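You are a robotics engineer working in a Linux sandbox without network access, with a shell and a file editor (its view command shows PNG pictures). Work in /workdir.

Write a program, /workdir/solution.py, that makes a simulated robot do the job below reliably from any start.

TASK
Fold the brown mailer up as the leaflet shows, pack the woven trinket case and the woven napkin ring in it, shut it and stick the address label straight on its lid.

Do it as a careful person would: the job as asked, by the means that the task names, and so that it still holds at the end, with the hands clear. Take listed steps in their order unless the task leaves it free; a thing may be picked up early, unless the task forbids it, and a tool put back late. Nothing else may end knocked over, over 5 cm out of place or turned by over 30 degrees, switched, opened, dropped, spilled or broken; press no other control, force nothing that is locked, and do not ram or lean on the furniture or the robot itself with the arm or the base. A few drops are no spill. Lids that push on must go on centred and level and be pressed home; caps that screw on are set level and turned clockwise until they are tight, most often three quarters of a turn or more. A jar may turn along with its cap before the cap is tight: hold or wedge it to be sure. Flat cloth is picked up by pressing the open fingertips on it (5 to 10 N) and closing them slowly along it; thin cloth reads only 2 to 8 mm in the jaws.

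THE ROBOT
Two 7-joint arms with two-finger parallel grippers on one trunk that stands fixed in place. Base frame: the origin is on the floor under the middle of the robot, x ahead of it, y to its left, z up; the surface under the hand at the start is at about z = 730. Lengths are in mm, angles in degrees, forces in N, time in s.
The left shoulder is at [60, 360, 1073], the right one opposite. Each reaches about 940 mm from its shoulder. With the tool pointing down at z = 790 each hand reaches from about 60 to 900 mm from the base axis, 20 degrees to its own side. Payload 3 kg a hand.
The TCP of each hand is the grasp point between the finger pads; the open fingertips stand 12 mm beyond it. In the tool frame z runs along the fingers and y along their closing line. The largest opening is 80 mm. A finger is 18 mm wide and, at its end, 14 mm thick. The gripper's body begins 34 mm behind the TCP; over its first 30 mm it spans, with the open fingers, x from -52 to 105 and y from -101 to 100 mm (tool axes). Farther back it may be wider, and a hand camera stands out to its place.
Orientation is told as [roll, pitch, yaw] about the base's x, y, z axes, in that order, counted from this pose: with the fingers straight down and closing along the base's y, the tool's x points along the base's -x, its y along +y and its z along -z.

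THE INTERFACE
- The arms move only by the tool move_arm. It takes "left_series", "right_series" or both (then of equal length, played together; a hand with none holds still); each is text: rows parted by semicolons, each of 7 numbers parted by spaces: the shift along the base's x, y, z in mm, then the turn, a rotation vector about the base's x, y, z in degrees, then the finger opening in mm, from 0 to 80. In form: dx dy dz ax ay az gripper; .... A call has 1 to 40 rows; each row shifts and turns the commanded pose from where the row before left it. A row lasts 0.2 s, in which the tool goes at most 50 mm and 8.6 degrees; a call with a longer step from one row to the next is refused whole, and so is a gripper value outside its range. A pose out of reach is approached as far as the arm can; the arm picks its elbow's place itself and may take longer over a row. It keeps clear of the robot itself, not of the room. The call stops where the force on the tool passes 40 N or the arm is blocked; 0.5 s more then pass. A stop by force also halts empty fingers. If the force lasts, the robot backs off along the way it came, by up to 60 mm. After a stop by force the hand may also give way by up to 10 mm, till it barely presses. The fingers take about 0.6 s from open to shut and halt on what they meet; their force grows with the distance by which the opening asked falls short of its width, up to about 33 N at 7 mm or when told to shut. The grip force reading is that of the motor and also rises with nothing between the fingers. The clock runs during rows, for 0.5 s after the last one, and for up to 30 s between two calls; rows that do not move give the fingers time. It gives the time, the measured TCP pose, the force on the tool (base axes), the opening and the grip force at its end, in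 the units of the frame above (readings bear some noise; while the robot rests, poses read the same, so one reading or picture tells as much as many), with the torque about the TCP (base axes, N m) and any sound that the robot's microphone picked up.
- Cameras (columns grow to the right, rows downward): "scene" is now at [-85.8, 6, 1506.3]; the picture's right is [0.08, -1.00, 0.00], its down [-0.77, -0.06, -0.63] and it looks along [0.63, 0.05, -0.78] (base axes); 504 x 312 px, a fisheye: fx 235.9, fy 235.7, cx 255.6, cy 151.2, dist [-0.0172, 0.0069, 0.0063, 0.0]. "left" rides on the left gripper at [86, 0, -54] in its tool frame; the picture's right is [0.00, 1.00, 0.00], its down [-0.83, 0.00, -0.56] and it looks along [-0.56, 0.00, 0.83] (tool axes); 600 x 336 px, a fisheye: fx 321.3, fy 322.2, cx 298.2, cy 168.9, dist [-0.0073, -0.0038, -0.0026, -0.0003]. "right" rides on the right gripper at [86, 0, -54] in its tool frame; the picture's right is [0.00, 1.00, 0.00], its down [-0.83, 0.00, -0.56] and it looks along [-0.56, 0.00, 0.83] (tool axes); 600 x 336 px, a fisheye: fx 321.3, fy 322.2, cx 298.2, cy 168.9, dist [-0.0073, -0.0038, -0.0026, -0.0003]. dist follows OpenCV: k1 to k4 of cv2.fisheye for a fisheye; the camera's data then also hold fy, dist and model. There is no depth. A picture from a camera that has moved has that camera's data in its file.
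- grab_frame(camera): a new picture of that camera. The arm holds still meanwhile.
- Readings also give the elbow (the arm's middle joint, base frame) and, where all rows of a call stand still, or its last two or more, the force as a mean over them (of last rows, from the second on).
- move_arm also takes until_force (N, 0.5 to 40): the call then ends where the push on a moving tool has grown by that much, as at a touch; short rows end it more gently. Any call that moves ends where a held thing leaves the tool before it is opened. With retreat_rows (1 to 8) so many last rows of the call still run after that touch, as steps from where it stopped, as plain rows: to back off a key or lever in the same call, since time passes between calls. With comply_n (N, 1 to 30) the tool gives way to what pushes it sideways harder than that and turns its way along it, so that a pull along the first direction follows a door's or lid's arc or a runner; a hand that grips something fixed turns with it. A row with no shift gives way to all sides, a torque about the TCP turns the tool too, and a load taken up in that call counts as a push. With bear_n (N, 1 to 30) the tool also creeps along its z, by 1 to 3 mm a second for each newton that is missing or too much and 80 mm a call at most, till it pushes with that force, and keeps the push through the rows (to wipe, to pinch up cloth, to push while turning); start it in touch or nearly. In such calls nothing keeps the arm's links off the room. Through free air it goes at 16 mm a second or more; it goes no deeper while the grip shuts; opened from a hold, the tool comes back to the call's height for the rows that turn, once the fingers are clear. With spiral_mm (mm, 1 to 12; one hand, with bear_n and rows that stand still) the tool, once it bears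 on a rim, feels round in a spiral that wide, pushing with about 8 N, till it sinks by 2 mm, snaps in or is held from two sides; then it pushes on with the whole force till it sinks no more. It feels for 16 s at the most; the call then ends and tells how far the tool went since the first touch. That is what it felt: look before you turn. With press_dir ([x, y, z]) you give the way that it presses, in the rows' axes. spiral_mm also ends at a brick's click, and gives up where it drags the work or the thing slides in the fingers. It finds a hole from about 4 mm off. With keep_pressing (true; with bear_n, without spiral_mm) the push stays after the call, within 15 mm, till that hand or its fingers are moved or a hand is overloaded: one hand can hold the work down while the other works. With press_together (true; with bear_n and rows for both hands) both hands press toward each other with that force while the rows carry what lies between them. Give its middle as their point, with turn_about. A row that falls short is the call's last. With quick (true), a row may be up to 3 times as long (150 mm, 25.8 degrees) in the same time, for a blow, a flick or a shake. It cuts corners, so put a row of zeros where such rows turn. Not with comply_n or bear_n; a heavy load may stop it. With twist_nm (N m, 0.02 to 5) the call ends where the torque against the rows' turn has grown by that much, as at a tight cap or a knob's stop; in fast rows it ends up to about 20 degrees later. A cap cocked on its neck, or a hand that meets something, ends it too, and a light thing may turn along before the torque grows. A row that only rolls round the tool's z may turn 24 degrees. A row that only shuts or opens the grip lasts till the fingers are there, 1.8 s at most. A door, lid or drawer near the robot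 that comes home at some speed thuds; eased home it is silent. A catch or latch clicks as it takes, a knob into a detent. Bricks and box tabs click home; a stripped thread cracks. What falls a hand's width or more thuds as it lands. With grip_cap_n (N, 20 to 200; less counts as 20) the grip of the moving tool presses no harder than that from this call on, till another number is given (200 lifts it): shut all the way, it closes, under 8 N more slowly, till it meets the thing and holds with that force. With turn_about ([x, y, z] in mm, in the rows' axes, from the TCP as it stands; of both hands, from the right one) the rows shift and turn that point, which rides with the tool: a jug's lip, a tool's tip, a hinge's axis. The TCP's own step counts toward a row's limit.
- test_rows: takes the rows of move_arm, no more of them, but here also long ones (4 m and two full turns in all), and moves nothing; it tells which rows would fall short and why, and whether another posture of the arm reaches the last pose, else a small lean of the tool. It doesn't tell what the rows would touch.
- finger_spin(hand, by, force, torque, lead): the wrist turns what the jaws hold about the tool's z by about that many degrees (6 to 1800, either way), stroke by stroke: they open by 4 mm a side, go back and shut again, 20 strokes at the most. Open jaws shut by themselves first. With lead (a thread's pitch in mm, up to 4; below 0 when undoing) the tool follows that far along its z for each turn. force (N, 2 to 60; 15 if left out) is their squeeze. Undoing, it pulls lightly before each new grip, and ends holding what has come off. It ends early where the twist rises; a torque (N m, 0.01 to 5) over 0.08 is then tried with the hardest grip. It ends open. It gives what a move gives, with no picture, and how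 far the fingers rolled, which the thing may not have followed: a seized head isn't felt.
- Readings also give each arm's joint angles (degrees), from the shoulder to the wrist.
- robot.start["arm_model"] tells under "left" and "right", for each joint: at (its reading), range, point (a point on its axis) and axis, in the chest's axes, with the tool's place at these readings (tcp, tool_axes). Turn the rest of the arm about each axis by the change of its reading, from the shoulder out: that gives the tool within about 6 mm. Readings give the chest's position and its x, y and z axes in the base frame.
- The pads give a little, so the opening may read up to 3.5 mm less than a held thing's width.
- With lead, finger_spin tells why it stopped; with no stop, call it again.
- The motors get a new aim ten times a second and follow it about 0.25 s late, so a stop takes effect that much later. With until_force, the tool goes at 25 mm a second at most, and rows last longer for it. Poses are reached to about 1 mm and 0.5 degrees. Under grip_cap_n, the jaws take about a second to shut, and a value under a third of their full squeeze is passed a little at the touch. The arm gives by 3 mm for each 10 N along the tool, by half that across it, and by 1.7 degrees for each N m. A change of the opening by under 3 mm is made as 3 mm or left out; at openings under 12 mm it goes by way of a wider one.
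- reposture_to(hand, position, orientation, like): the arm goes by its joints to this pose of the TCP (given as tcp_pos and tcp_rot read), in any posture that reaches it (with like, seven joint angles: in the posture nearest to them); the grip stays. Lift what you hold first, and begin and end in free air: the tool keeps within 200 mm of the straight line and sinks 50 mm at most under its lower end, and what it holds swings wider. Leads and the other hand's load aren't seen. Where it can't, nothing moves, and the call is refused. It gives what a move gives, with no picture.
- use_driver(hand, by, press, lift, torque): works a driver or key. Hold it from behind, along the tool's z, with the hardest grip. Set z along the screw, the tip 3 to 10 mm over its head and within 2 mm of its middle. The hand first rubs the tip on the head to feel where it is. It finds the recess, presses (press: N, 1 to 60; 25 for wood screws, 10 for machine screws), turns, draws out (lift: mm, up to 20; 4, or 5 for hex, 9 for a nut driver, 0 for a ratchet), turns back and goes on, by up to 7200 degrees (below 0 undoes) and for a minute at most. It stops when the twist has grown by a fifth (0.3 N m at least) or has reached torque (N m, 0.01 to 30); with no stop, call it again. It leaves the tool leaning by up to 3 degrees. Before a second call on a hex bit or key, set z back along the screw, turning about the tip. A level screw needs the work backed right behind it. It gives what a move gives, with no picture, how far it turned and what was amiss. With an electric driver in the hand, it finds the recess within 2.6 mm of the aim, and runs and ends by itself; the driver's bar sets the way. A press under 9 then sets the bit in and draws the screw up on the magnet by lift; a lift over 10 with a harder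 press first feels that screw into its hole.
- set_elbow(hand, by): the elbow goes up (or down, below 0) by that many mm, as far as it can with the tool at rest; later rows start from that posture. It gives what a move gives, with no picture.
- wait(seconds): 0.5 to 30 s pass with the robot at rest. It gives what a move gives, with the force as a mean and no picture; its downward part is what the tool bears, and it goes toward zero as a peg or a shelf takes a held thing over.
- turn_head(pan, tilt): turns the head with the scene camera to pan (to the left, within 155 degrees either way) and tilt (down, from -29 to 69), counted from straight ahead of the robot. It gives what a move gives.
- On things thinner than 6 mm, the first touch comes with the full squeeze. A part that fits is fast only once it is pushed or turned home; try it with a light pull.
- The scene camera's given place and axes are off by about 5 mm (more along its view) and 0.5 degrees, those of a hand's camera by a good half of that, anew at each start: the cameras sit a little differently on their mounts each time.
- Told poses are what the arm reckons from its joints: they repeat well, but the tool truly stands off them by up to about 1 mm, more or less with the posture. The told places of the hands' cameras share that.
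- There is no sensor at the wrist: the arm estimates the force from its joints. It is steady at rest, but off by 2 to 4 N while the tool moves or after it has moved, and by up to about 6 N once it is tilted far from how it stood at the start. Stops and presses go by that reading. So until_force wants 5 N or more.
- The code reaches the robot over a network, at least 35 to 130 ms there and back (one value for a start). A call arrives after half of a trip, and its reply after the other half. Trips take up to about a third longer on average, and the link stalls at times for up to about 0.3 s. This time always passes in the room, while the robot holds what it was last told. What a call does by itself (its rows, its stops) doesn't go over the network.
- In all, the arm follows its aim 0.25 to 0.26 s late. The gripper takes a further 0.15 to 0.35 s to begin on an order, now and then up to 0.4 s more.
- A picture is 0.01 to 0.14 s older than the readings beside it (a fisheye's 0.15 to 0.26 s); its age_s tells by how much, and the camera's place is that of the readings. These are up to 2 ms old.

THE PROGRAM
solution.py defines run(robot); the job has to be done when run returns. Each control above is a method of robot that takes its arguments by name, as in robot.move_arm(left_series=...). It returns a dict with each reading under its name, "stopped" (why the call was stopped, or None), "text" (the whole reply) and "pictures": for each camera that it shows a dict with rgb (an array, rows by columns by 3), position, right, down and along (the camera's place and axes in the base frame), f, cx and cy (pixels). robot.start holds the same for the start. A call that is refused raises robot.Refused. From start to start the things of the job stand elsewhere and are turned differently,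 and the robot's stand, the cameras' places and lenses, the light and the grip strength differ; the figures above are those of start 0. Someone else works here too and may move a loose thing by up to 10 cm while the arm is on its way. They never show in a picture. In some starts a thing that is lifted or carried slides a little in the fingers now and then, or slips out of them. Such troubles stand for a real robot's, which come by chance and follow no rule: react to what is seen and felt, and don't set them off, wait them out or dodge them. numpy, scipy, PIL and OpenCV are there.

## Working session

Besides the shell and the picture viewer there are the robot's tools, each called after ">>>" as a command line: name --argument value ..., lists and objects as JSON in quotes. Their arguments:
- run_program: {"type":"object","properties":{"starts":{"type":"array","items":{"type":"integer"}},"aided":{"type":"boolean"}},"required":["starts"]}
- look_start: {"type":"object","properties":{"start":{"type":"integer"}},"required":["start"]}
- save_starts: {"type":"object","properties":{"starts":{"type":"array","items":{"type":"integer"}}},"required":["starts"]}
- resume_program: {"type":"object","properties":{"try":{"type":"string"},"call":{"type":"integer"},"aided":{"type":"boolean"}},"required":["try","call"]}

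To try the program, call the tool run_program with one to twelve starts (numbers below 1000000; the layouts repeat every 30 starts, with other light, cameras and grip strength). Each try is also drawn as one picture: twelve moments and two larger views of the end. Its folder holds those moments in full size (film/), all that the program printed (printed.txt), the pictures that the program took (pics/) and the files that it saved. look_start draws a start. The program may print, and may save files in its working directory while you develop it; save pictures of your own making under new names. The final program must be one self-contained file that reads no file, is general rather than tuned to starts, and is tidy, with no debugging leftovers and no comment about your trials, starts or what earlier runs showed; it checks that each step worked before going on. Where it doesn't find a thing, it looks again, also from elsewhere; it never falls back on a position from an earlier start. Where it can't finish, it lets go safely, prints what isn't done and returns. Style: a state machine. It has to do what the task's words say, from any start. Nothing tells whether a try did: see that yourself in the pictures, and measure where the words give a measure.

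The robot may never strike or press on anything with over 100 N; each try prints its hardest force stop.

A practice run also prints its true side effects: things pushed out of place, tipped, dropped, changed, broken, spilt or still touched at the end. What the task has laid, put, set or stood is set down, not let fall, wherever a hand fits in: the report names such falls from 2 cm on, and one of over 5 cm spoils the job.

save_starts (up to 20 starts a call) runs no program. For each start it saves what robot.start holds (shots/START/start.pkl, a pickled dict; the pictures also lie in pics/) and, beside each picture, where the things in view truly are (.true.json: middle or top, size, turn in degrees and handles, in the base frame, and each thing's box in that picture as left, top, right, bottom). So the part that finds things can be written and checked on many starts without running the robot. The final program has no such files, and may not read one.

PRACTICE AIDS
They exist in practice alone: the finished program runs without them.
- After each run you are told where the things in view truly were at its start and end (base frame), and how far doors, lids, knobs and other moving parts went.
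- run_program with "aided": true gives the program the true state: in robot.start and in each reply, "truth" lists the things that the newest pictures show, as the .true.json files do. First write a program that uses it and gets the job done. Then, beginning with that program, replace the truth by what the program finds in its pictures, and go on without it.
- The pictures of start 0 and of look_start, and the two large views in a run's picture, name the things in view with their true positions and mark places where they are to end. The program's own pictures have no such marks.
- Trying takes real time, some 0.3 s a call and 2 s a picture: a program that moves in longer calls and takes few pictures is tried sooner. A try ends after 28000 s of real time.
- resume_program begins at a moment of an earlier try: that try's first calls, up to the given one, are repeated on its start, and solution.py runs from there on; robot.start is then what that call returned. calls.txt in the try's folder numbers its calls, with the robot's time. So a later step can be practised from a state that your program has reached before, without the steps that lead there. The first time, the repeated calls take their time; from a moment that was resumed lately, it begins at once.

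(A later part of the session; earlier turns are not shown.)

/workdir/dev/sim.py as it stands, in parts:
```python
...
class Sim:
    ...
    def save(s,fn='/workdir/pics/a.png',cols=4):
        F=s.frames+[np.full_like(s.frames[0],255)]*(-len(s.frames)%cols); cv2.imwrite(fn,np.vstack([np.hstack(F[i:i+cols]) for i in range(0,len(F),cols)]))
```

```bash
cd /workdir/fin; sed -n 1,200p p4.py
```

```text
# ---------------------------------------------------------------- motions
# Written for the right hand in the mailer's frame; the left hand plays their mirror images.

LIFT_U = 68.0               # where along its length the front wall is lifted
LIFT_REACH = 160.4          # from the back hinge to the front edge
PIN_AXES = upright(72, 26, 50)
TUCK_HINGE = vec(10, LID_V, 158)
WING_AXES = rot(W, 3) @ upright(0, 58)
LABEL_SPOT = vec(25, 0.7)
ASIDE = pose((260, 20, 190), upright(0, 15))
OVER_TRAY = Pose(vec(0, -20, 240), upright(-90), 80)
OVER_PARCEL = Pose(vec(0, -30, 200), upright(-90), 80)
OVER_LABEL = Pose(vec(60, 0, 215), upright(), 40)
OVER_FLAP = pose((200, -10, 180), upright(0, -8), 80)

# Pointing away from the robot takes a posture with the wrist turned over.
PEELING_POSTURES = vec(-15, 15, 25, 150, -130, 45, 55), vec(-100, 75, 55, 148, -140, 12, -45)
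LAYING_POSTURE = vec(15, 45, 40, 118, -110, 58, 42)


def nook_pose(frame, corner, stance, slack, height):
    """Shut fingertips in an inner corner of the blank, told in the room's frame.

    stance is the camera's way and a lean away from it; leaning, only one edge comes down.
    """
    camera, lean = stance
    half_width = 3 if lean else 9
    turned = frame.axes.T @ ROOM.axes @ upright(camera)
    half_size = half_width * abs(turned[:, 0]) + 14 * abs(turned[:, 1])
    point = frame.to_base(vec(*corner, 0) * (NOOK + half_size + slack) + height * W)
    low_edge = ROOM.to_local(point) - half_width * upright(camera)[:, 0]
    return pose(low_edge, upright(camera, -lean, camera), 0, LOW_EDGE)


def pin_pose(height):
    """A corner of the shut fingertips over the back wall, to pin it to the table."""
    return pose((40, 101, CARD + height), PIN_AXES, 0, (9, 0, TIP))


def raised(angle):
    return vec(0, -cos(angle), sin(angle))


def lift_pose(angle, reach, roll):
    """The near finger against the front edge while the floor swings about the back hinge."""
    axes = upright(0, np.interp(angle, (20, 75), (-8, 8)))
    edge = BACK_HINGE + LIFT_U * U + reach * raised(angle)
    return pose(edge, rot(U, roll) @ axes, 80, vec(0, 40, TIP) + 0.78 * roll * axes[2])


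def swing_pose(angle, roll, depth=27, gap=0):
    """The front wall in the jaws, with the floor at an angle and the wall at roll from plumb."""
    hinge = BACK_HINGE + LIFT_U * U + 103 * raised(angle)
    return pose(hinge + depth * raised(90 - roll), rot(U, roll) @ upright(0, 10), gap)


def stand_floor_up(roll):
    angles = (0, 2, 4, 6, 9, 12, 16, 20, *range(25, 76, 5))
    return [Leg([lift_pose(angle, 158 if angle <= 30 else 159, roll) for angle in angles]),
            Leg([swing_pose(90, 0, gap=80)], 10, 5),
            Leg([Pose(gap=0)])]


def crease_walls(bend):
    """Bend the back crease well over, then lower the floor with the front wall kept plumb."""
    return [Leg([swing_pose(angle, 90 - angle, 26) for angle in np.linspace(95, bend, 11)]),
            dwell(6),
            Leg([*(swing_pose(angle, 90 - angle) for angle in np.linspace(bend - 3, 95, 10)),
                 swing_pose(90, 0, 29), swing_pose(82, 8, 30), swing_pose(77, 13),
                 *(swing_pose(angle, angle / 5.5, 25.5) for angle in range(70, 4, -5))])]


def hold_pose(u, w, gap=None, tip=4):
    """The jaws astride the front wall, which they tip outward to make way for the ears."""
    roll = rot(U, tip)
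    return Pose(FRONT_HINGE + roll @ (u, 0, w - 1.4), roll @ upright(0, 10), gap)


def take_front_wall(depth, gap, tip):
    return [Leg([hold_pose(130, 120, gap, tip), hold_pose(80, 95, gap, tip)]),
            Leg([hold_pose(70, depth, gap, tip)], 20),
            Leg([Pose(gap=0)])]


def fold_back_ear():
    """Sweep the ear in with the far finger, then push it well past square and hold it."""
    def sweep(angle, radius=33):
        axes = upright(np.interp(angle, (0, 50, 100), (0, -28, -45)), 36,
                       np.interp(angle, (25, 100), (0, -20)))
        point = (90 + radius * cos(angle), 57.7 - radius * sin(angle), 27)
        return pose(point, axes, 36, (0, -25, TIP))

    def poke(u, v, w=27):
        return pose((u, v, w), upright(-80, 12, -50), 0)

    start = shifted(sweep(-30, 42), 0, 12, 0)
    return [Leg([shifted(start, 60, 0, 90), shifted(start, 45, 0, 10)]),
            Leg([start, sweep(-15, 36), *map(sweep, range(0, 91, 15)), sweep(100)], 10),
            Leg([sweep(70), sweep(40), shifted(sweep(40), 45, 0, 10), poke(165, 20, 32)]),
            Leg([poke(140, 20), poke(105, 18)], 12),
            Leg([poke(88, 22), poke(80, 28), poke(75, 34), poke(73, 39)], 6),
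            dwell(6),
            Leg([poke(85, 24), poke(105, 18), poke(150, 18), poke(160, 0, 70)], 20)]


def fold_front_ear():
    def finger(u, v, w=26):
        return pose((u, v, w), upright(0, 20), 80, (0, -47, TIP))

    def sweep(angle):
        return finger(90 + 32 * cos(angle), -51.5 + 32 * sin(angle))

    return [Leg([finger(135, -70, 100), finger(128, -82, 70), finger(124, -82)]),
            Leg([*map(sweep, range(-40, 121, 20)), sweep(127), sweep(134)], 10),
            dwell(5),
            Leg([sweep(100), sweep(80), sweep(60), finger(135, -25, 30)], 15),
            Leg([finger(160, -25, 110)])]


def straighten_back_wall():
    """With the jaws astride the tuck flap, swing the back wall and lid past plumb."""
    def astride(angle, radius, u=50):
        point = BACK_HINGE + (u, radius * cos(angle), radius * sin(angle))
        return pose(point, rot(U, (angle - 90) * 0.6) @ upright(), 76)

    return [Leg([astride(80, 200, 190), astride(72, 235, 150), astride(68, 235)]),
            Leg([astride(68, 174)], 25),
            Leg([astride(angle, 174) for angle in (80, 90, 98, 105)]),
            Leg([astride(85, 174), astride(82, 235), astride(82, 235, 190)])]


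def wedge_pose(u, w):
    """The upper edge of the shut fingertips, in line with the side flap."""
    return pose((u, -15, w), upright(0, 25), 0, LOW_EDGE)


def raise_flap():
    arc = ((10, 104), (20, 100), (35, 97), (50, 95), (65, 95), (78, 95), (86, 95))
    return [Leg([wedge_pose(SIDE_HINGE + r * cos(a), 1.4 + r * sin(a)) for a, r in arc], 10),
            Leg([wedge_pose(170, 105), wedge_pose(220, 120)])]


def roll_flap_over():
    """Stand the outer wall up and roll the inner wall over the ears, with the inner finger."""
    def finger(u, w, gap=50):
        return pose((u, -10, w), upright(-90), gap, (0, gap / 2, TIP))

    return [Leg([finger(235, 110), finger(230, 50), finger(205, 50)]),
            Leg([finger(180, 55), finger(160, 70), finger(138, 86), finger(115, 95)], 10),
            Leg([finger(95, 98), finger(75, 92)], 8),
            Leg([finger(60, 80, 70), finger(52, 64, 70)], 8),
            Leg([finger(49, 50, 70), finger(50, 35, 66)], 5),
            Leg([finger(56, 26, 56), finger(66, 22, 38)], 5),
            Leg([finger(76, 20, 22)], 5)]


def clamp_pose(w, gap, u=89.9, lean=0):
    """The jaws astride a double side wall."""
    return pose((u, -10, w), upright(-90, lean), gap)


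def ease_inner_wall(gap, lean):
    """Draw the shut jaws upward. Leaning, they lift the inner wall's tabs off the floor."""
    u = 95.7 - gap / 2
    rising = [clamp_pose(19 + 2.5 * share, 0, u, lean * share) for share in np.linspace(0, 1, 6)]
    return [Leg([*rising, clamp_pose(21.5, 0, u)], turn=3)]


def thing_part(thing):
    """Where a gripped thing's middle is in the tool's axes, level with the fingertips."""
    return vec(0, -thing.grip, TIP)


def grip_pose(thing, point, camera=-90, gap=None):
    return pose(point, upright(camera), gap, thing_part(thing))


def approach_tray(thing, start):
    """A low way for a carried thing to the mailer's left front, and up over its wall."""
    u, v, _ = start.at
    return [Pose(vec(min(u, -250), v, start.at[2])), grip_pose(thing, (-250, -60, 40)),
            grip_pose(thing, (-190, -60, 80))]


def wing_pose(gap, u=58, v=55, w=95):
    """The far finger behind the upright lid, the near one before its wing."""
    return pose((u, v - max(gap, 6) / 2, w), WING_AXES, gap)


def fold_wing():
    def sweep(angle, radius=34):
        point = (82 + radius * cos(angle), LID_V - radius * sin(angle),
                 np.interp(angle, (30, 100), (106, 100)))
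        return pose(point, WING_AXES, 40, (0, 27, TIP))

    start = sweep(-32, 40)
    return [Leg([shifted(start, 70, 0, 60)._replace(axes=upright(0, 30)),
                 shifted(start, 50, 0, 10), start]),
            Leg([*map(sweep, range(-15, 106, 15)), sweep(118)], 10),
```

View /workdir/runs/099_start155/film.png

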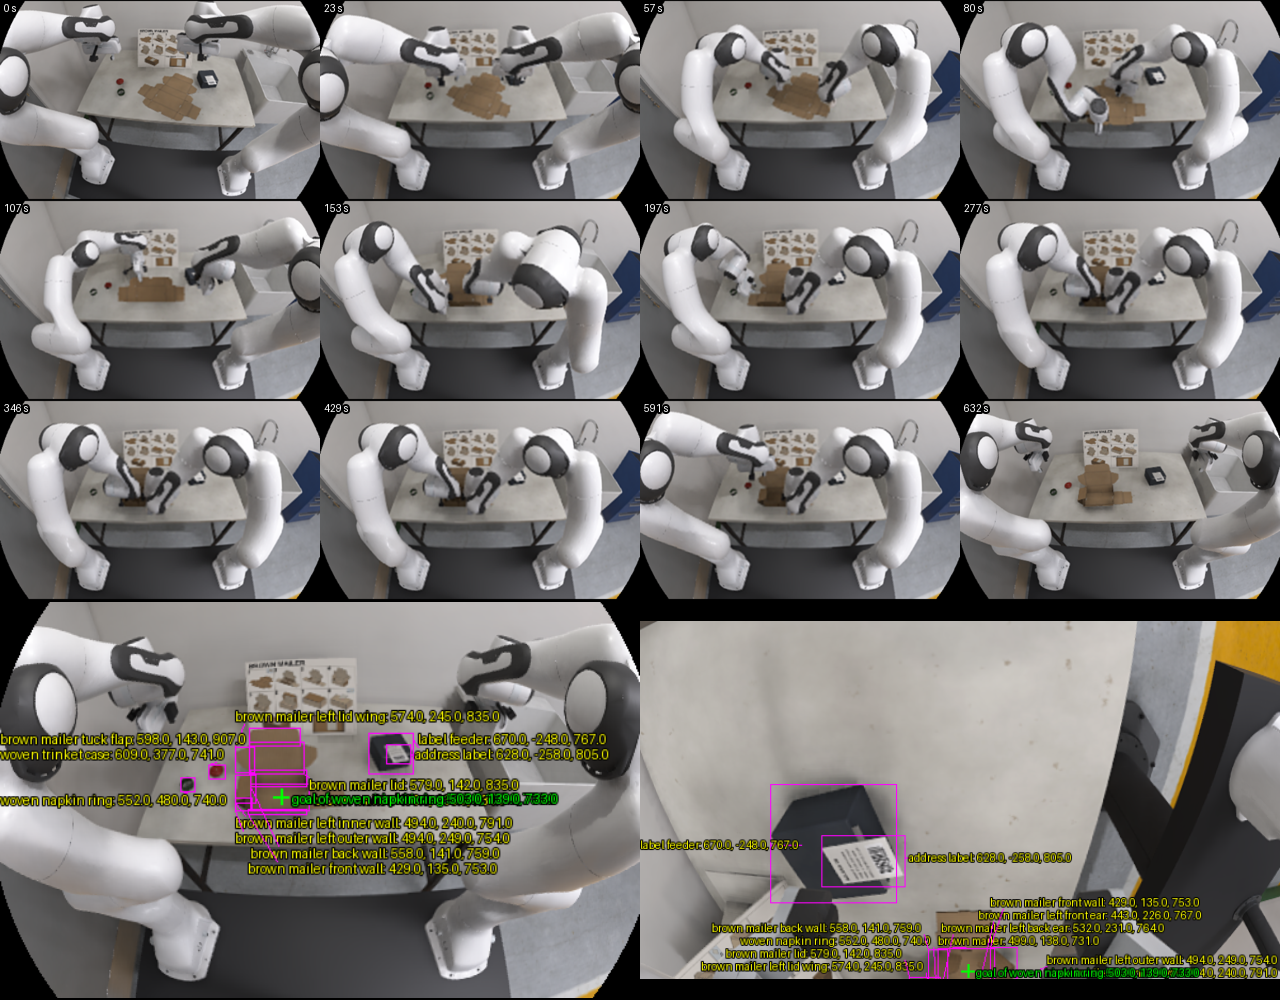

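View /workdir/runs/099_start177/film.png

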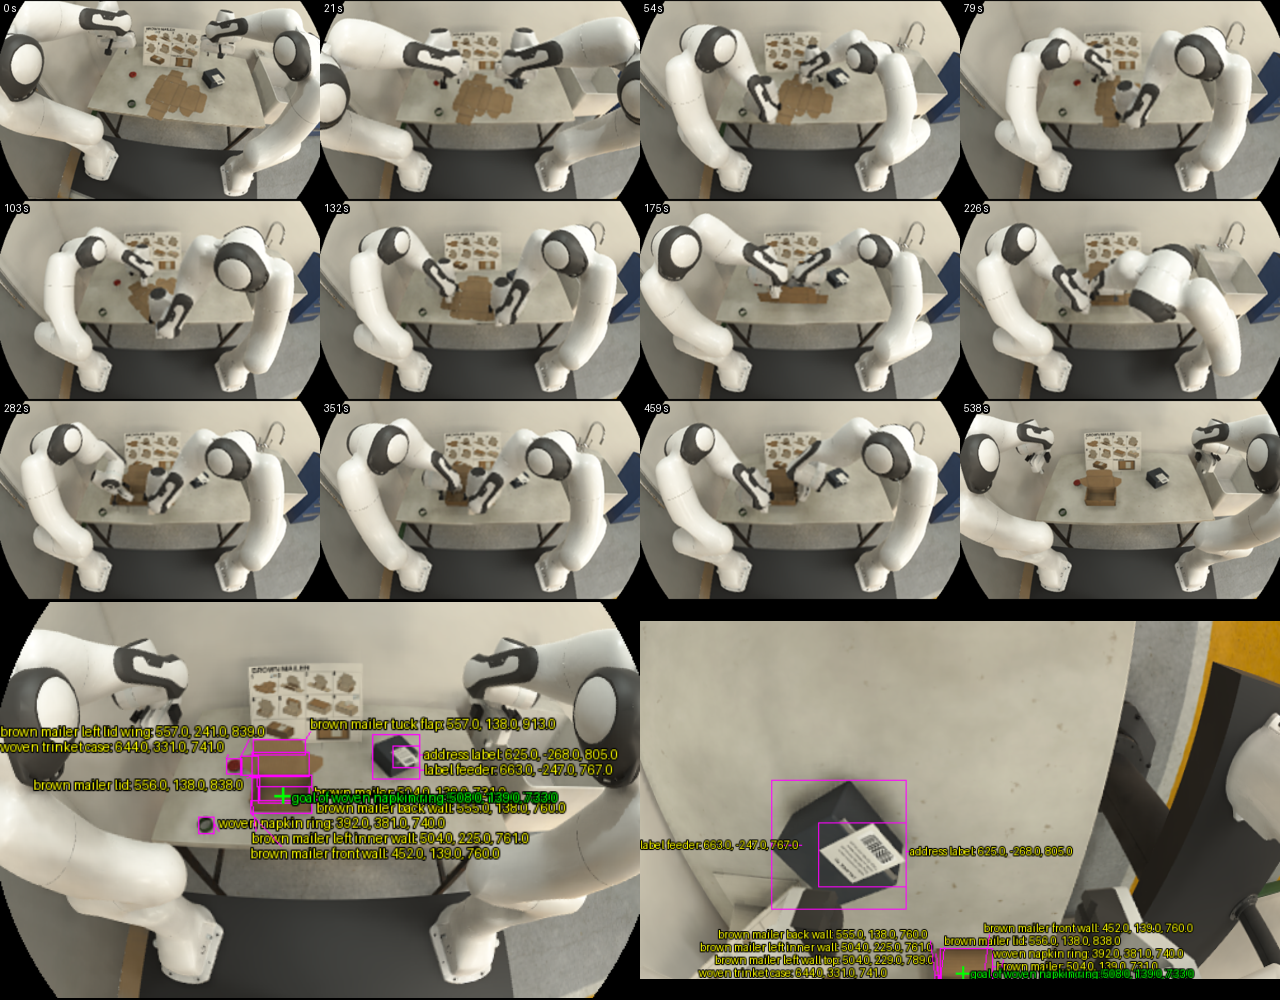

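```bash
cd /workdir/fin; cat dev.py mk; cat /tmp/lw.py; ls ../runs/099_start177/pics | grep png | tr '\n' ' '; sed -n 205,338p ../runs/099_start177/calls.txt | awk '{printf "%s %s %s; ", $1,$2,$4}'
```

```text
# ================= development harness
import builtins, pickle, os, sys, time, traceback
_log = open('log.txt', 'w')
np.set_printoptions(precision=1, suppress=True, linewidth=250)
def print(*a): builtins.print(*a, file=_log); _log.flush()
_T = {}; _n = [0]; _last = ['']; _job = [None]
_SHT = {'brown mailer ': '', 'right ': 'R', 'left ': 'L', ' wall': '', 'wall ': '', 'lid wing': 'wing', 'tuck flap': 'tuck', ' ear': 'Ear'}
def _short(n):
    for a, c in _SHT.items(): n = n.replace(a, c)
    return n
def _FR(n):
    t = _T.get(n); return t and Frame(*t['centre'][:2], t['yaw'])
_shown = {}
def _delta():
    out = []
    for n, t in sorted(_T.items()):
        if 'now' in t:
            if abs(t['now'] - _shown.get(n, 0)) > 2.5: _shown[n] = t['now']; out.append('%s=%.0f' % (_short(n), t['now']))
        elif 'centre' in t and 'yaw' in t:
            p = vec(*t['centre'], t['yaw'], t.get('tilt', 0))
            if n not in _shown or abs(p - _shown[n]).max() > 2.5: _shown[n] = p; out.append('%s%s' % (n.split()[-1], p.astype(int).tolist()))
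    return ' '.join(out).replace(', ', ',')
_call = Arms.call
def call(self, control, **a):
    try: r = _call(self, control, **a)
    except Trouble as e: print('   REFUSED', str(e)[:300], np.round(a.get('like', 0))); raise
    _n[0] += 1
    for t in r.get('truth') or []: _T[t['name']] = t
    extra = [l[:200] for l in r['text'].split('\n') if l and not l.startswith(('clock', 'left_', 'right_', 'chest', 'head pan', 'stops so far', 'left joints allow', 'right joints allow', 'taken', 'every'))]
    extra = ['touch' if 'as was asked' in l else l for l in extra]
    f = [x for x in traceback.extract_stack()[:-1] if x.name not in ('move', 'go', 'play', 'shift', 'travel', 'call', '<listcomp>', 'reposture')][-1]
    if control in ('move_arm', 'reposture_to'):
        ss = [s for s in HAND if HAND[s] + '_series' in a or a.get('hand') == HAND[s]]
        d = ' '.join('%s%s g%.1f F%s' % (HAND[s][0], np.round(self.point(s)).astype(int).tolist() if self.point(s)[2] > 7 else np.round(self.point(s), 1).tolist(), self.gap(s), np.round(self.frame.axes.T @ self.reading(s, 'wrist_force')).astype(int).tolist()) for s in ss).replace(', ', ',')
        J = ' J' + str([np.round(self.reading(s, 'joint angles')).astype(int).tolist() for s in ss]).replace(', ', ',')
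        print(_n[0], 't%.0f' % self.readings['clock'], f.name[:9], d, '|', _delta(), *(['!!', *extra] if extra else []), J)
    elif control == 'test_rows': print(_n[0], 'test', r['text'][:300])
    elif control == 'grab_frame':
        d = _delta()
        if d: print(_n[0], 'pic', a['camera'], d)
    return r
Arms.call = call
_fit = fit
def fit(shots, shape, guess, *a, **k):
    fr, q = _fit(shots, shape, guess, *a, **k)
    name = [n for n, s in dict(BLANK=BLANK, R1=RAISED[1], L1=RAISED[-1], TRAY=TRAY, PARCEL=PARCEL, LABEL=LABEL, STUCK=STUCK_LABEL).items() if s is shape][0]
    t = _FR('address label' if name in ('LABEL', 'STUCK') else 'brown mailer')
    print('   fit', _n[0], name, [s.camera for s in shots], 'q%.2f' % q, vec(fr.x, fr.y, fr.yaw), 'moved', guess.offset(fr), 'err', t and t.offset(fr), *([s.mount for s in shots[:2]] if k.get('calibrate') else []))
    return fr, q
_ft = find_thing
def find_thing(shot, thing, *a, **k):
    p = _ft(shot, thing, *a, **k); t = _T.get('woven ' + thing.name)
    print('   thing', _n[0], thing.name, p, 'err', None if p is None or t is None else p - t['centre'][:2]); return p
_bs = brown_share
def brown_share(*a):
    v = _bs(*a); print('   brown', v); return v
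class Halt(Exception): pass
def _wrap(name):
    f = getattr(Job, name)
    def g(self):
        if name == STOP: raise Halt()
        print('==', name, 'call', _n[0], 't%.0f' % self.arms.readings['clock'], 'cpu%.0f' % time.process_time(), *[np.round(self.arms.reading(s, 'joint angles')).astype(int) for s in HAND])
        d = {k: v for k, v in self.__dict__.items() if k != 'arms'}
        fr = lambda x: x and (x.x, x.y, x.yaw)
        t = d['table']
        st = dict(state=name, n=_n[0], aim={s: tuple(p) for s, p in self.arms.aim.items()}, frame=fr(self.arms.frame), T=_T,
                  frames={k: fr(v) for k, v in d.items() if isinstance(v, Frame)}, carried=self.carried and self.carried.name,
                  plain={k: v for k, v in d.items() if not isinstance(v, (Frame, Table, Thing)) and k not in ('packed',)},
                  table=t and (t.edge, t.left, t.leaflet, fr(t.label), {k.name: v for k, v in t.things.items()}))
        pickle.dump(st, open('state_%d.pkl' % _n[0], 'wb'))
        try: return f(self)
        except Trouble as e:
            if STRICT and name not in ('make_room', 'pack', 'bring_to_brink', 'calibrate'): print('TROUBLE', name, e); raise Halt()
            raise
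    setattr(Job, name, g)
for _s in itertools.chain(*Job.STEPS.values()): _wrap(_s)
def run(robot):
    job = Job(robot); state = 'survey'
    for t in robot.start.get('truth') or []: _T[t['name']] = t
    if RESUME:
        st = pickle.load(open(RESUME, 'rb')); state = st['state']; _n[0] = st['n']; _T.update(st['T'])
        job.arms.aim = {s: Pose(*p) for s, p in st['aim'].items()}; job.arms.frame = Frame(*st['frame'])
        job.__dict__.update(st['plain']); job.__dict__.update({k: Frame(*v) for k, v in st['frames'].items()})
        by = {t.name: t for t in THINGS}; job.carried = by.get(st['carried'])
        e, l, lf, lab, th = st['table']; job.table = Table(e, l); job.table.leaflet = lf; job.table.label = Frame(*lab); job.table.things = {by[k]: v for k, v in th.items()}
    try: job.run(state)
    except Halt:
        for c in ('scene', LEFT, RIGHT): job.arms.call('grab_frame', camera=c)
    except Exception: print(traceback.format_exc())
    _shown.clear(); print('END t%.0f' % job.arms.readings['clock'], _delta())
#!/bin/bash
# mk [STOP] [STRICT] [RESUME]
cd /workdir/fin; cat p1.py p2.py p3.py p4.py p5.py p6.py > full.py
if [ "$1" == final ]; then grep -v "# DEV" full.py > ../solution.py; else
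(cat full.py dev.py; echo "STOP='${1:-}'; STRICT=${2:-1}; RESUME='${3:+/workdir/runs/$3}'") > ../solution.py; fi
python3 -m pyflakes full.py 2>/dev/null; python3 -c "import ast;ast.parse(open('../solution.py').read())"
import sys,glob,re
for d in sorted(sum([glob.glob('/workdir/runs/%s_start*'%r) for r in sys.argv[1:]],[])):
    try: L=open(d+'/log.txt').read()
    except: continue
    for nm,s in (('left_wall','l'),('right_wall','r')):
        m=re.search(r'== %s.*?(?=\n== |\Z)'%nm,L,re.S)
        if not m: continue
        t=m.group(0)
        f=re.search(r'fit \d+ [RL]1.*?\[ *([\d.]+) +([-\d.]+).*?err (\[.*?\])',t)
        lines=[l for l in t.split('\n') if re.match(r'\d+ t\d+ (lock_wall|bear)',l)]
        if not lines: continue
        first=[]
        for l in lines:
            g=re.search(r'[lr]\[(-?\d+),(-?\d+),(\d+)\] g([\d.]+) F(\[.*?\])',l)
            if 'bear' in l or float(g.group(4))>17.5 and first and float(first[-1].split('g')[1])<11.5: break
            first.append('%s,%s g%s'%(g.group(1),g.group(3),g.group(4)))
        nb=next((i for i,l in enumerate(lines) if 'click' in l),None)
        J=re.search(r' J\[\[(.*?)\]',lines[0]).group(1)
        F=[re.search(r'F(\[.*?\])',l).group(1) for l in lines if 'bear' in l][:3]
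        print(d.split('/')[-1][1:].replace('_start','/'),s,f.group(1),f.group(2),re.sub(' +',' ',f.group(3)),'|',' '.join(first),'| click',nb,F[-1:],J)
000_left.png 000_right.png 000_scene.png 007_scene.png 011_left.png 012_right.png 018_left.png 019_right.png 023_left.png 039_left.png 040_right.png 051_left.png 052_right.png 060_left.png 061_right.png 077_left.png 078_right.png 084_left.png 085_right.png 097_left.png 098_right.png 103_left.png 104_right.png 117_left.png 118_right.png 123_left.png 124_right.png 134_left.png 135_right.png 141_left.png 142_right.png 168_right.png 193_right.png 206_left.png 229_left.png 236_left.png 308_right.png 341_right.png 344_right.png 350_right.png 354_right.png 360_right.png 363_right.png 369_right.png 372_right.png 205 333.1 move_arm; 206 334.9 move_arm; 207 339.1 move_arm; 208 340.6 move_arm; 209 344.2 move_arm; 210 347.2 move_arm; 211 349.0 move_arm; 212 350.6 move_arm; 213 352.6 move_arm; 214 353.9 move_arm; 215 355.6 move_arm; 216 357.2 move_arm; 217 359.3 move_arm; 218 360.7 move_arm; 219 362.5 move_arm; 220 364.3 move_arm; 221 366.7 move_arm; 222 368.9 move_arm; 223 371.2 move_arm; 224 373.4 move_arm; 225 375.6 move_arm; 226 377.8 move_arm; 227 381.0 move_arm; 228 382.9 move_arm; 229 384.0 move_arm; 230 385.4 move_arm; 231 387.3 move_arm; 232 389.1 move_arm; 233 391.5 move_arm; 234 393.7 move_arm; 235 395.9 move_arm; 236 398.1 move_arm; 237 400.4 move_arm; 238 402.6 move_arm; 239 405.6 move_arm; 240 407.2 move_arm; 241 408.2 move_arm; 242 409.6 move_arm; 243 411.4 move_arm; 244 413.2 move_arm; 245 415.9 move_arm; 246 418.1 move_arm; 247 421.1 move_arm; 248 423.4 move_arm; 249 424.4 move_arm; 250 425.6 move_arm; 251 426.6 move_arm; 252 429.6 move_arm; 253 431.3 reposture_to; 254 431.4 test_rows; 255 432.7 move_arm; 256 433.9 move_arm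; 257 435.3 move_arm; 258 436.1 move_arm; 259 437.5 move_arm; 260 438.5 move_arm; 261 439.7 reposture_to; 262 440.8 reposture_to; 263 441.8 reposture_to; 264 442.9 reposture_to; 265 444.3 move_arm; 266 445.4 wait; 267 445.5 grab_frame; 268 447.6 reposture_to; 269 447.7 test_rows; 270 449.4 move_arm; 271 451.2 move_arm; 272 452.6 move_arm; 273 454.4 move_arm; 274 458.6 move_arm; 275 460.1 move_arm; 276 463.7 move_arm; 277 466.7 move_arm; 278 468.5 move_arm; 279 470.1 move_arm; 280 472.1 move_arm; 281 473.4 move_arm; 282 474.7 move_arm; 283 476.3 move_arm; 284 478.4 move_arm; 285 479.8 move_arm; 286 481.6 move_arm; 287 483.4 move_arm; 288 485.6 move_arm; 289 487.8 move_arm; 290 490.1 move_arm; 291 491.2 move_arm; 292 492.4 move_arm; 293 492.5 test_rows; 294 495.3 move_arm; 295 497.2 reposture_to; 296 500.3 move_arm; 297 501.4 wait; 298 501.5 grab_frame; 299 502.6 move_arm; 300 503.7 wait; 301 503.8 grab_frame; 302 504.6 move_arm; 303 504.8 test_rows; 304 506.0 move_arm; 305 507.0 move_arm; 306 508.1 wait; 307 508.3 grab_frame; 308 509.1 move_arm; 309 510.2 wait; 310 510.3 grab_frame; 311 511.2 move_arm; 312 511.3 test_rows; 313 512.5 move_arm; 314 513.6 move_arm; 315 514.7 wait; 316 514.8 grab_frame; 317 515.6 move_arm; 318 516.8 wait; 319 516.9 grab_frame; 320 517.7 move_arm; 321 517.8 test_rows; 322 519.0 move_arm; 323 520.1 move_arm; 324 521.2 wait; 325 521.4 grab_frame; 326 522.2 move_arm; 327 523.3 wait; 328 523.4 grab_frame; 329 524.7 move_arm; 330 524.8 test_rows; 331 527.6 move_arm; 332 529.8 reposture_to; 333 530.6 move_arm; 334 530.8 test_rows; 335 532.2 move_arm; 336 535.4 move_arm; 337 536.6 reposture_to; 338 538.1 reposture_to; 
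```

```bash
cd /workdir/runs; for d in 099_start1*; do echo $d $(wc -l < $d/calls.txt); done; sed -n 100,152p 099_start155/calls.txt | awk '{printf "%s %s %s; ", $1,$2,$4}'; ls -d */ | tail -60 | tr '\n' ' '; ls */log.txt | wc -l
```

```text
099_start150 456
099_start151 498
099_start152 424
099_start155 344
099_start158 453
099_start160 444
099_start164 415
099_start170 393
099_start175 432
099_start177 338
100 180.6 move_arm; 101 182.0 move_arm; 102 182.8 move_arm; 103 184.0 move_arm; 104 185.4 move_arm; 105 186.9 move_arm; 106 188.1 wait; 107 188.2 grab_frame; 108 191.0 reposture_to; 109 192.6 reposture_to; 110 194.2 reposture_to; 111 194.3 test_rows; 112 195.2 move_arm; 113 197.4 move_arm; 114 202.4 move_arm; 115 205.9 move_arm; 116 207.7 move_arm; 117 210.3 move_arm; 118 216.9 move_arm; 119 219.4 move_arm; 120 222.4 move_arm; 121 227.1 move_arm; 122 232.7 move_arm; 123 234.5 move_arm; 124 235.8 move_arm; 125 236.6 move_arm; 126 238.3 move_arm; 127 239.4 wait; 128 239.5 grab_frame; 129 241.8 move_arm; 130 243.2 move_arm; 131 244.6 move_arm; 132 246.8 move_arm; 133 248.1 move_arm; 134 249.3 wait; 135 249.4 grab_frame; 136 250.0 test_rows; 137 251.6 move_arm; 138 253.5 move_arm; 139 254.9 move_arm; 140 256.8 move_arm; 141 261.0 move_arm; 142 262.5 move_arm; 143 266.1 move_arm; 144 269.2 move_arm; 145 271.0 move_arm; 146 272.7 move_arm; 147 274.7 move_arm; 148 275.9 move_arm; 149 277.3 move_arm; 150 278.9 move_arm; 151 281.0 move_arm; 152 282.4 move_arm; 087_start43/ 087_start44/ 087_start46/ 087_start50/ 087_start51/ 087_start55/ 088_start34/ 088_start40/ 088_start56/ 088_start57/ 088_start58/ 088_start60/ 088_start61/ 088_start69/ 089_start40/ 089_start54/ 089_start57/ 089_start59/ 090_start101/ 090_start102/ 090_start105/ 090_start107/ 090_start108/ 090_start109/ 090_start111/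 090_start113/ 090_start93/ 090_start97/ 091_start107/ 091_start113/ 092_start113/ 093_start107/ 094_start107/ 095_start107/ 096_start122/ 096_start124/ 096_start133/ 096_start137/ 096_start142/ 096_start143/ 096_start144/ 096_start145/ 096_start148/ 096_start149/ 097_start122/ 097_start145/ 098_start122/ 098_start142/ 098_start143/ 098_start145/ 099_start150/ 099_start151/ 099_start152/ 099_start155/ 099_start158/ 099_start160/ 099_start164/ 099_start170/ 099_start175/ 099_start177/ 170
```

```bash
cd /workdir/runs; python3 -c "
from PIL import Image
fs=['099_start155/pics/158_left.png','099_start155/pics/166_left.png','099_start155/pics/351_left.png','099_start177/pics/308_right.png','099_start177/pics/341_right.png','099_start177/pics/344_right.png']
W=Image.new('RGB',(1200,1008))
for i,f in enumerate(fs): W.paste(Image.open(f),(i%2*600,i//2*336))
W.save('/workdir/pics/a.png')"; cd ../fin; ./mk pack 1; python3 /tmp/lw.py 087 088 089 091 093 094 095 | cut -c1-220
```

```text
87/38 l 494.3 135.2 [ 3.8 -0.7 0.1] | -90,20 g8.8 -92,21 g8.8 | click 11 ['[-8,-5,26]'] 31,24,-10,145,20,12,3
87/38 r 493.6 138.2 [-1.2 -1.4 0.1] | 89,22 g9.0 90,21 g9.0 | click 6 ['[7,-8,27]'] 52,37,-8,116,10,27,37
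87/39 l 499.6 164.1 [ 1.9 -2.4 0.2] | -89,20 g8.8 -92,21 g8.8 | click 11 ['[-4,-6,28]'] 24,24,-7,145,15,12,3
87/39 r 499.5 168.1 [-2.1 -0.5 0.3] | 87,22 g18.2 88,22 g16.2 90,23 g9.0 | click 18 ['[7,-10,26]'] 53,40,-7,110,10,30,38
87/43 l 445.1 77.9 [1.1 3.1 0.2] | -89,20 g9.3 -91,21 g9.0 | click 20 ['[-4,-6,28]'] 24,22,2,149,-6,9,32
87/43 r 444.5 78.4 [-0.4 -1.5 0.3] | 86,20 g19.1 88,21 g9.3 | click 6 ['[7,-6,30]'] 36,30,5,132,-7,18,47
87/44 l 494.7 165.4 [ 2.6 -0.3 -0. ] | -89,20 g8.8 -91,20 g8.8 | click 9 ['[-7,-5,30]'] 23,23,-7,146,15,11,3
87/44 r 493.7 170.2 [-3.2 -2.3 0.1] | 90,21 g9.0 91,21 g9.0 | click 6 ['[13,-7,28]'] 56,40,-9,111,12,30,38
87/46 l 441.7 15.1 [-1.1 -0.3 -0.1] | -87,20 g8.8 -90,21 g8.8 | click 11 ['[-2,-7,31]'] 29,24,4,144,-7,12,40
87/46 r 441.8 13.6 [-0.6 -1.2 0.4] | 88,21 g9.2 90,21 g8.8 | click 6 ['[5,-5,29]'] 42,26,-4,140,6,14,33
87/50 l 505.5 73. [ 3. 0.5 -0.2] | -90,20 g8.9 -92,21 g8.9 | click 9 ['[-7,-7,29]'] 30,26,-5,139,9,15,18
87/50 r 506.6 77.6 [-1.6 -0.4 -0. ] | 87,20 g19.2 88,21 g16.8 90,21 g9.1 | click 18 ['[7,-13,30]'] 49,34,-9,123,14,23,29
87/51 l 504.1 104. [3. 1.1 0.4] | -89,20 g8.8 -92,20 g8.8 | click 11 ['[-8,-8,29]'] 31,26,-7,141,14,14,11
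87/51 r 504.4 107.8 [-0.8 -0.6 0.8] | 90,21 g9.1 92,21 g9.1 | click 6 ['[7,-6,28]'] 49,36,-7,119,10,26,34
87/55 l 497.9 179.3 [-1.3 -0.1 0.2] | -87,19 g9.0 -89,21 g9.0 | click 8 ['[-2,-7,28]'] 22,23,-7,146,15,11,1
87/55 r 500.2 178.1 [-0.1 1.2 0.3] | 86,20 g18.7 87,21 g16.1 89,21 g9.0 | click 7 ['[7,-7,27]'] 54,41,-8,108,11,30,38
88/34 l 496.2 28.8 [-1.8 0.2 0.1] | -87,20 g8.6 -90,20 g8.6 | click 22 ['[-1,-8,29]'] 37,28,-6,137,10,16,23
88/34 r 496.4 27. [-1. -0.6 0.3] | 88,22 g9.0 92,21 g8.8 | click 6 ['[7,-8,29]'] 44,30,-8,130,11,20,27
88/40 l 498.3 149.3 [ 2.7 1.3 -0.2] | -89,20 g8.8 -91,21 g8.8 | click 9 ['[-9,-7,30]'] 26,24,-8,144,15,12,4
88/40 r 499.5 152.8 [-0.8 0.5 -0.4] | 89,21 g9.1 91,21 g9.0 | click 6 ['[8,-6,28]'] 72,43,-26,112,34,33,23
88/56 l 502.5 29.5 [ 4.5 1.4 -0.1] | -90,19 g8.8 -92,20 g8.8 | click 11 ['[-6,-6,27]'] 45,29,-13,135,21,18,14
88/56 r 501.3 33.6 [-2.7 -0.6 -0.2] | 88,21 g16.5 90,21 g9.1 | click 6 ['[8,-6,30]'] 37,31,-2,129,4,20,31
88/57 l 504.8 133.9 [3.1 0.8 0.4] | -90,20 g8.8 -92,20 g8.7 | click 11 ['[-6,-7,30]'] 25,24,-6,144,11,12,10
88/57 r 504.9 137.7 [-1.7 -0.1 0.5] | 89,21 g9.0 91,21 g9.0 | click 6 ['[8,-6,29]'] 64,40,-20,114,25,30,26
88/58 l 496.9 120.1 [-1.1 -0.1 -0.3] | -88,20 g8.8 -90,20 g8.7 | click 18 ['[-5,-6,29]'] 26,25,-5,143,10,12,12
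88/58 r 497.2 117.8 [-0.8 0.2 -0.4] | 88,22 g9.0 90,21 g9.0 | click 6 ['[8,-7,29]'] 62,38,-18,118,24,28,26
88/60 l 459.8 2.4 [ 2.6 0.7 -0.5] | -90,20 g8.8 -91,20 g8.8 | click 8 ['[-9,-5,28]'] 39,26,-4,140,6,14,30
88/60 r 460.6 6.2 [-1.2 -0.4 -0.3] | 87,20 g18.7 89,21 g9.1 | click 17 ['[6,-10,28]'] 40,26,-3,139,8,14,28
88/61 l 486.6 90.5 [-1.5 -0.4 0.4] | -87,20 g8.8 -90,21 g8.8 | click 11 ['[-3,-7,29]'] 30,24,-5,144,11,12,16
88/61 r 486.4 89.2 [-1.2 -0.6 0.6] | 89,22 g9.2 90,22 g9.0 | click 3 ['[6,-7,28]'] 60,34,-16,124,23,24,24
88/69 l 504.5 165.1 [0.9 1.5 0.2] | -89,20 g9.0 -90,21 g9.0 | click 10 ['[-4,-8,30]'] 25,24,-8,145,16,12,2
88/69 r 504.1 165.9 [-0.9 -0.9 -0. ] | 86,20 g18.2 89,21 g9.3 | click 6 ['[9,-8,30]'] 72,45,-27,108,36,35,22
89/40 l 499.7 150.1 [ 2.9 1.7 -0.2] | -90,20 g8.8 -92,21 g8.7 | click 18 ['[-7,-8,31]'] 26,24,-8,144,15,12,4
89/40 r 501.2 153.9 [-0.9 0.2 -0.2] | 89,21 g9.1 91,21 g9.1 | click 3 ['[9,-7,29]'] 64,41,-19,112,24,31,29
89/54 l 595. 43.6 [ 0.4 2. -0.1] | -88,21 g9.0 -90,21 g8.8 | click 11 ['[-4,-10,29]'] 42,37,-17,119,23,27,8
89/54 r 594.9 43.7 [-0.7 -0.1 -0.2] | 86,21 g18.7 89,22 g9.1 | click 6 ['[6,-10,29]'] 38,40,-7,111,10,30,24
89/57 l 501.9 134.1 [2.9 0.9 0.4] | -90,20 g8.9 -91,21 g8.8 | click 9 ['[-7,-8,30]'] 26,24,-6,144,12,12,8
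89/57 r 501.9 138.4 [-1.4 -0.1 -0.4] | 89,21 g9.1 91,21 g9.0 | click 6 ['[9,-8,29]'] 63,40,-19,114,25,30,26
89/59 l 508.9 212.1 [ 1.9 -2.1 -0.2] | -89,20 g9.0 -91,21 g9.0 | click 7 ['[-5,-6,27]'] 20,24,-9,145,18,12,-6
89/59 r 509.8 215.4 [-1.4 -0.2 0.2] | 88,20 g16.6 90,21 g9.2 | click 6 ['[11,-10,29]'] 74,50,-28,98,35,40,26
91/107 l 511.5 210. [3. 0.5 0.5] | -89,20 g9.0 -91,20 g8.8 | click 9 ['[-6,-6,27]'] 20,24,-9,145,18,12,-5
91/107 r 511.4 214.2 [-1.2 0.4 -0.4] | 86,21 g19.9 87,21 g16.8 90,21 g9.2 | click 29 ['[7,-10,29]'] 74,50,-28,98,35,40,26
```

View /workdir/pics/a.png

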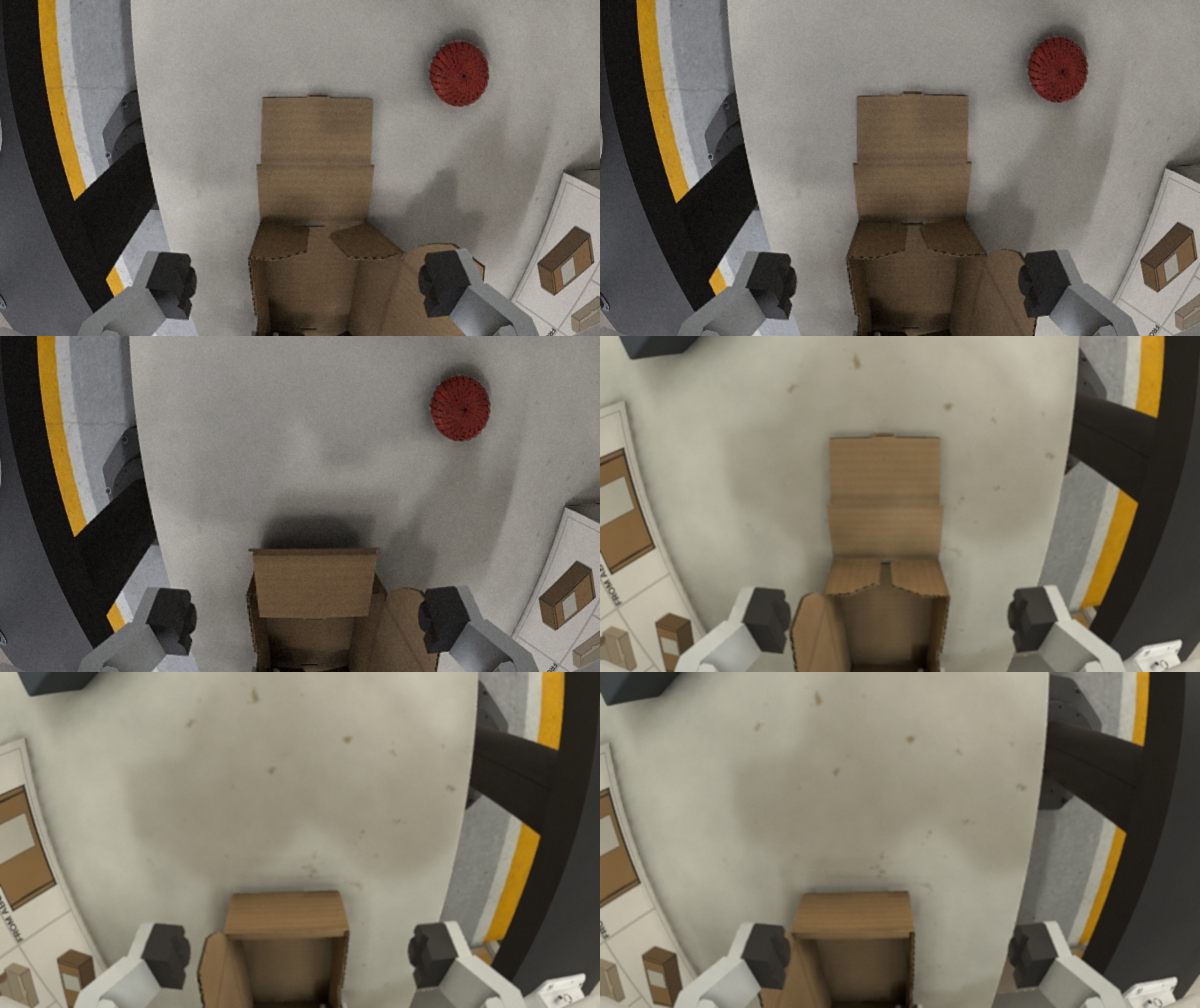

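>>> run_program --starts '[155,177]' --aided true

```text
start 155: the program ran to its end; ended at 584 s after 301 calls; force stops 0; side effects: order box front is still touched; picture: runs/100_start155/film.png
truly, at the start (base frame, mm): brown mailer middle [484.0, 20.0, 731.0], turned -114.0 degrees; woven trinket case middle [609.0, 377.0, 741.0], turned -122.0 degrees; brown mailer inside top [487.0, 18.0, 733.0], turned -114.0 degrees; woven napkin ring middle [515.0, 342.0, 740.0], turned 43.0 degrees; address label middle [628.0, -258.0, 805.0], turned -77.0 degrees; brown mailer right back ear middle [509.0, -115.0, 731.0], turned to 0.0 degrees (shut 90.0, open 0.0); brown mailer right outer wall middle [434.0, -92.0, 731.0], turned to -0.0 degrees (shut 90.0, open 0.0); brown mailer right wall top middle [421.0, -121.0, 731.0], turned to -0.0 degrees (shut 90.0, open 0.0); brown mailer right lid wing middle [586.0, -139.0, 731.0], turned to 0.0 degrees (shut 90.0, open 0.0); brown mailer right inner wall middle [408.0, -149.0, 731.0], turned to -0.0 degrees (shut 90.0, open 0.0); brown mailer back wall middle [557.0, -13.0, 731.0], turned to -0.0 degrees (shut 90.0, open 0.0); brown mailer lid middle [628.0, -45.0, 731.0], turned to -0.0 degrees (shut 90.0, open 0.0); brown mailer right front ear middle [366.0, -51.0, 731.0], turned to -0.0 degrees (shut 90.0, open 0.0); label feeder middle [670.0, -248.0, 767.0], turned -77.0 degrees; brown mailer left inner wall middle [560.0, 188.0, 731.0], turned to -0.0 degrees (shut 90.0, open 0.0); brown mailer front wall middle [411.0, 52.0, 731.0], turned to 0.0 degrees (shut 90.0, open 0.0)
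truly, at the end (base frame, mm): brown mailer middle [489.0, 136.0, 733.0], turned -90.0 degrees; woven trinket case middle [609.0, 377.0, 741.0], turned -122.0 degrees; brown mailer inside top [493.0, 136.0, 734.0], turned -90.0 degrees; woven napkin ring middle [551.0, 480.0, 740.0], turned 43.0 degrees; address label middle [628.0, -258.0, 805.0], turned -77.0 degrees; brown mailer right front ear middle [457.0, 46.0, 761.0], turned to 90.9 degrees (shut 90.0, open 0.0); brown mailer left inner wall middle [489.0, 236.0, 792.0], turned to 68.0 degrees (shut 90.0, open 0.0); brown mailer left wall top middle [489.0, 264.0, 782.0], turned to 45.0 degrees (shut 90.0, open 0.0); brown mailer front wall middle [435.0, 136.0, 761.0], turned to 84.3 degrees (shut 90.0, open 0.0); brown mailer left front ear middle [457.0, 226.0, 763.0], turned to 89.3 degrees (shut 90.0, open 0.0); brown mailer left outer wall middle [489.0, 247.0, 756.0], turned to 51.9 degrees (shut 90.0, open 0.0); brown mailer left back ear middle [523.0, 227.0, 764.0], turned to 87.2 degrees (shut 90.0, open 0.0); brown mailer left lid wing middle [561.0, 238.0, 838.0], turned to -0.6 degrees (shut 90.0, open 0.0); brown mailer right outer wall middle [489.0, 14.0, 732.0], turned to 0.6 degrees (shut 90.0, open 0.0); brown mailer right back ear middle [524.0, 44.0, 762.0], turned to 86.2 degrees (shut 90.0, open 0.0); brown mailer right wall top middle [489.0, -18.0, 732.0], turned to 0.1 degrees (shut 90.0, open 0.0)
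truly, parts that move: brown mailer right back ear turns from 90 (shut) to 0 (open) degrees: 0 at the start, 0 to 147.6 on the way, 86.2 at the end; brown mailer right outer wall turns from 90 (shut) to 0 (open) degrees: -0 at the start, -0 to 8.9 on the way, 0.6 at the end; brown mailer right wall top turns from 90 (shut) to 0 (open) degrees: -0 at the start, -0 to 0.2 on the way, 0.1 at the end; brown mailer right lid wing turns from 90 (shut) to 0 (open) degrees: 0 at the start, -0.8 to 0.6 on the way, -0.7 at the end; brown mailer right inner wall turns from 90 (shut) to 0 (open) degrees: -0 at the start, -0 to -0 on the way, -0 at the end; brown mailer back wall turns from 90 (shut) to 0 (open) degrees: -0 at the start, -0 to 138.6 on the way, 81.2 at the end; brown mailer lid turns from 90 (shut) to 0 (open) degrees: -0 at the start, -0 to 5.2 on the way, 1.2 at the end; brown mailer right front ear turns from 90 (shut) to 0 (open) degrees: -0 at the start, -0 to 156.9 on the way, 90.9 at the end

start 177: the program ran to its end; ended at 510 s after 303 calls; force stops 0; side effects: none; picture: runs/100_start177/film.png
truly, at the start (base frame, mm): brown mailer middle [528.0, 65.0, 731.0], turned 165.0 degrees; woven trinket case middle [644.0, 331.0, 741.0], turned -32.0 degrees; brown mailer inside top [527.0, 61.0, 733.0], turned 165.0 degrees; woven napkin ring middle [396.0, 272.0, 740.0], turned 135.0 degrees; address label middle [625.0, -268.0, 805.0], turned -60.0 degrees; label feeder middle [663.0, -247.0, 767.0], turned -60.0 degrees; brown mailer left lid wing middle [587.0, -115.0, 731.0], turned to 0.0 degrees (shut 90.0, open 0.0); brown mailer left back ear middle [616.0, -40.0, 731.0], turned to 0.0 degrees (shut 90.0, open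 0.0); brown mailer tuck flap middle [468.0, -160.0, 731.0], turned to -0.0 degrees (shut 90.0, open 0.0); brown mailer lid middle [487.0, -88.0, 731.0], turned to -0.0 degrees (shut 90.0, open 0.0); brown mailer back wall middle [507.0, -12.0, 731.0], turned to -0.0 degrees (shut 90.0, open 0.0); brown mailer left inner wall middle [707.0, 18.0, 731.0], turned to -0.0 degrees (shut 90.0, open 0.0); brown mailer left wall top middle [677.0, 26.0, 731.0], turned to -0.0 degrees (shut 90.0, open 0.0); brown mailer left outer wall middle [646.0, 34.0, 731.0], turned to -0.0 degrees (shut 90.0, open 0.0); brown mailer right front ear middle [439.0, 170.0, 731.0], turned to -0.0 degrees (shut 90.0, open 0.0); brown mailer front wall middle [548.0, 142.0, 731.0], turned to 0.0 degrees (shut 90.0, open 0.0)
truly, at the end (base frame, mm): brown mailer middle [502.0, 137.0, 731.0], turned -90.0 degrees; woven trinket case middle [644.0, 331.0, 741.0], turned -32.0 degrees; brown mailer inside top [506.0, 137.0, 733.0], turned -90.0 degrees; woven napkin ring middle [392.0, 381.0, 740.0], turned 123.0 degrees; address label middle [625.0, -268.0, 805.0], turned -60.0 degrees; brown mailer left wall top middle [503.0, 227.0, 789.0], turned to 90.5 degrees (shut 90.0, open 0.0); brown mailer left inner wall middle [503.0, 223.0, 761.0], turned to 88.8 degrees (shut 90.0, open 0.0); brown mailer left outer wall middle [503.0, 231.0, 760.0], turned to 89.5 degrees (shut 90.0, open 0.0); brown mailer left lid wing middle [556.0, 239.0, 839.0], turned to -0.7 degrees (shut 90.0, open 0.0); brown mailer front wall middle [450.0, 137.0, 760.0], turned to 89.0 degrees (shut 90.0, open 0.0); brown mailer lid middle [555.0, 137.0, 838.0], turned to 0.3 degrees (shut 90.0, open 0.0); brown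 mailer back wall middle [554.0, 137.0, 760.0], turned to 89.4 degrees (shut 90.0, open 0.0); brown mailer tuck flap middle [555.0, 137.0, 913.0], turned to 0.0 degrees (shut 90.0, open 0.0); brown mailer right wall top middle [501.0, 47.0, 788.0], turned to 92.4 degrees (shut 90.0, open 0.0); brown mailer right front ear middle [472.0, 47.0, 759.0], turned to 89.4 degrees (shut 90.0, open 0.0); brown mailer right inner wall middle [502.0, 51.0, 761.0], turned to 86.9 degrees (shut 90.0, open 0.0)
truly, parts that move: brown mailer left lid wing turns from 90 (shut) to 0 (open) degrees: 0 at the start, -0.9 to 0.6 on the way, -0.7 at the end; brown mailer left back ear turns from 90 (shut) to 0 (open) degrees: 0 at the start, -1.3 to 151.6 on the way, 89.4 at the end; brown mailer tuck flap turns from 90 (shut) to 0 (open) degrees: -0 at the start, -0 to -0 on the way, 0 at the end; brown mailer lid turns from 90 (shut) to 0 (open) degrees: -0 at the start, -0.1 to 4.8 on the way, 0.3 at the end; brown mailer back wall turns from 90 (shut) to 0 (open) degrees: -0 at the start, -0 to 138.5 on the way, 89.4 at the end; brown mailer left inner wall turns from 90 (shut) to 0 (open) degrees: -0 at the start, -0 to 121.6 on the way, 88.8 at the end; brown mailer left wall top turns from 90 (shut) to 0 (open) degrees: -0 at the start, -0 to 91.6 on the way, 90.5 at the end; brown mailer left outer wall turns from 90 (shut) to 0 (open) degrees: -0 at the start, -2.2 to 90.5 on the way, 89.5 at the end
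```

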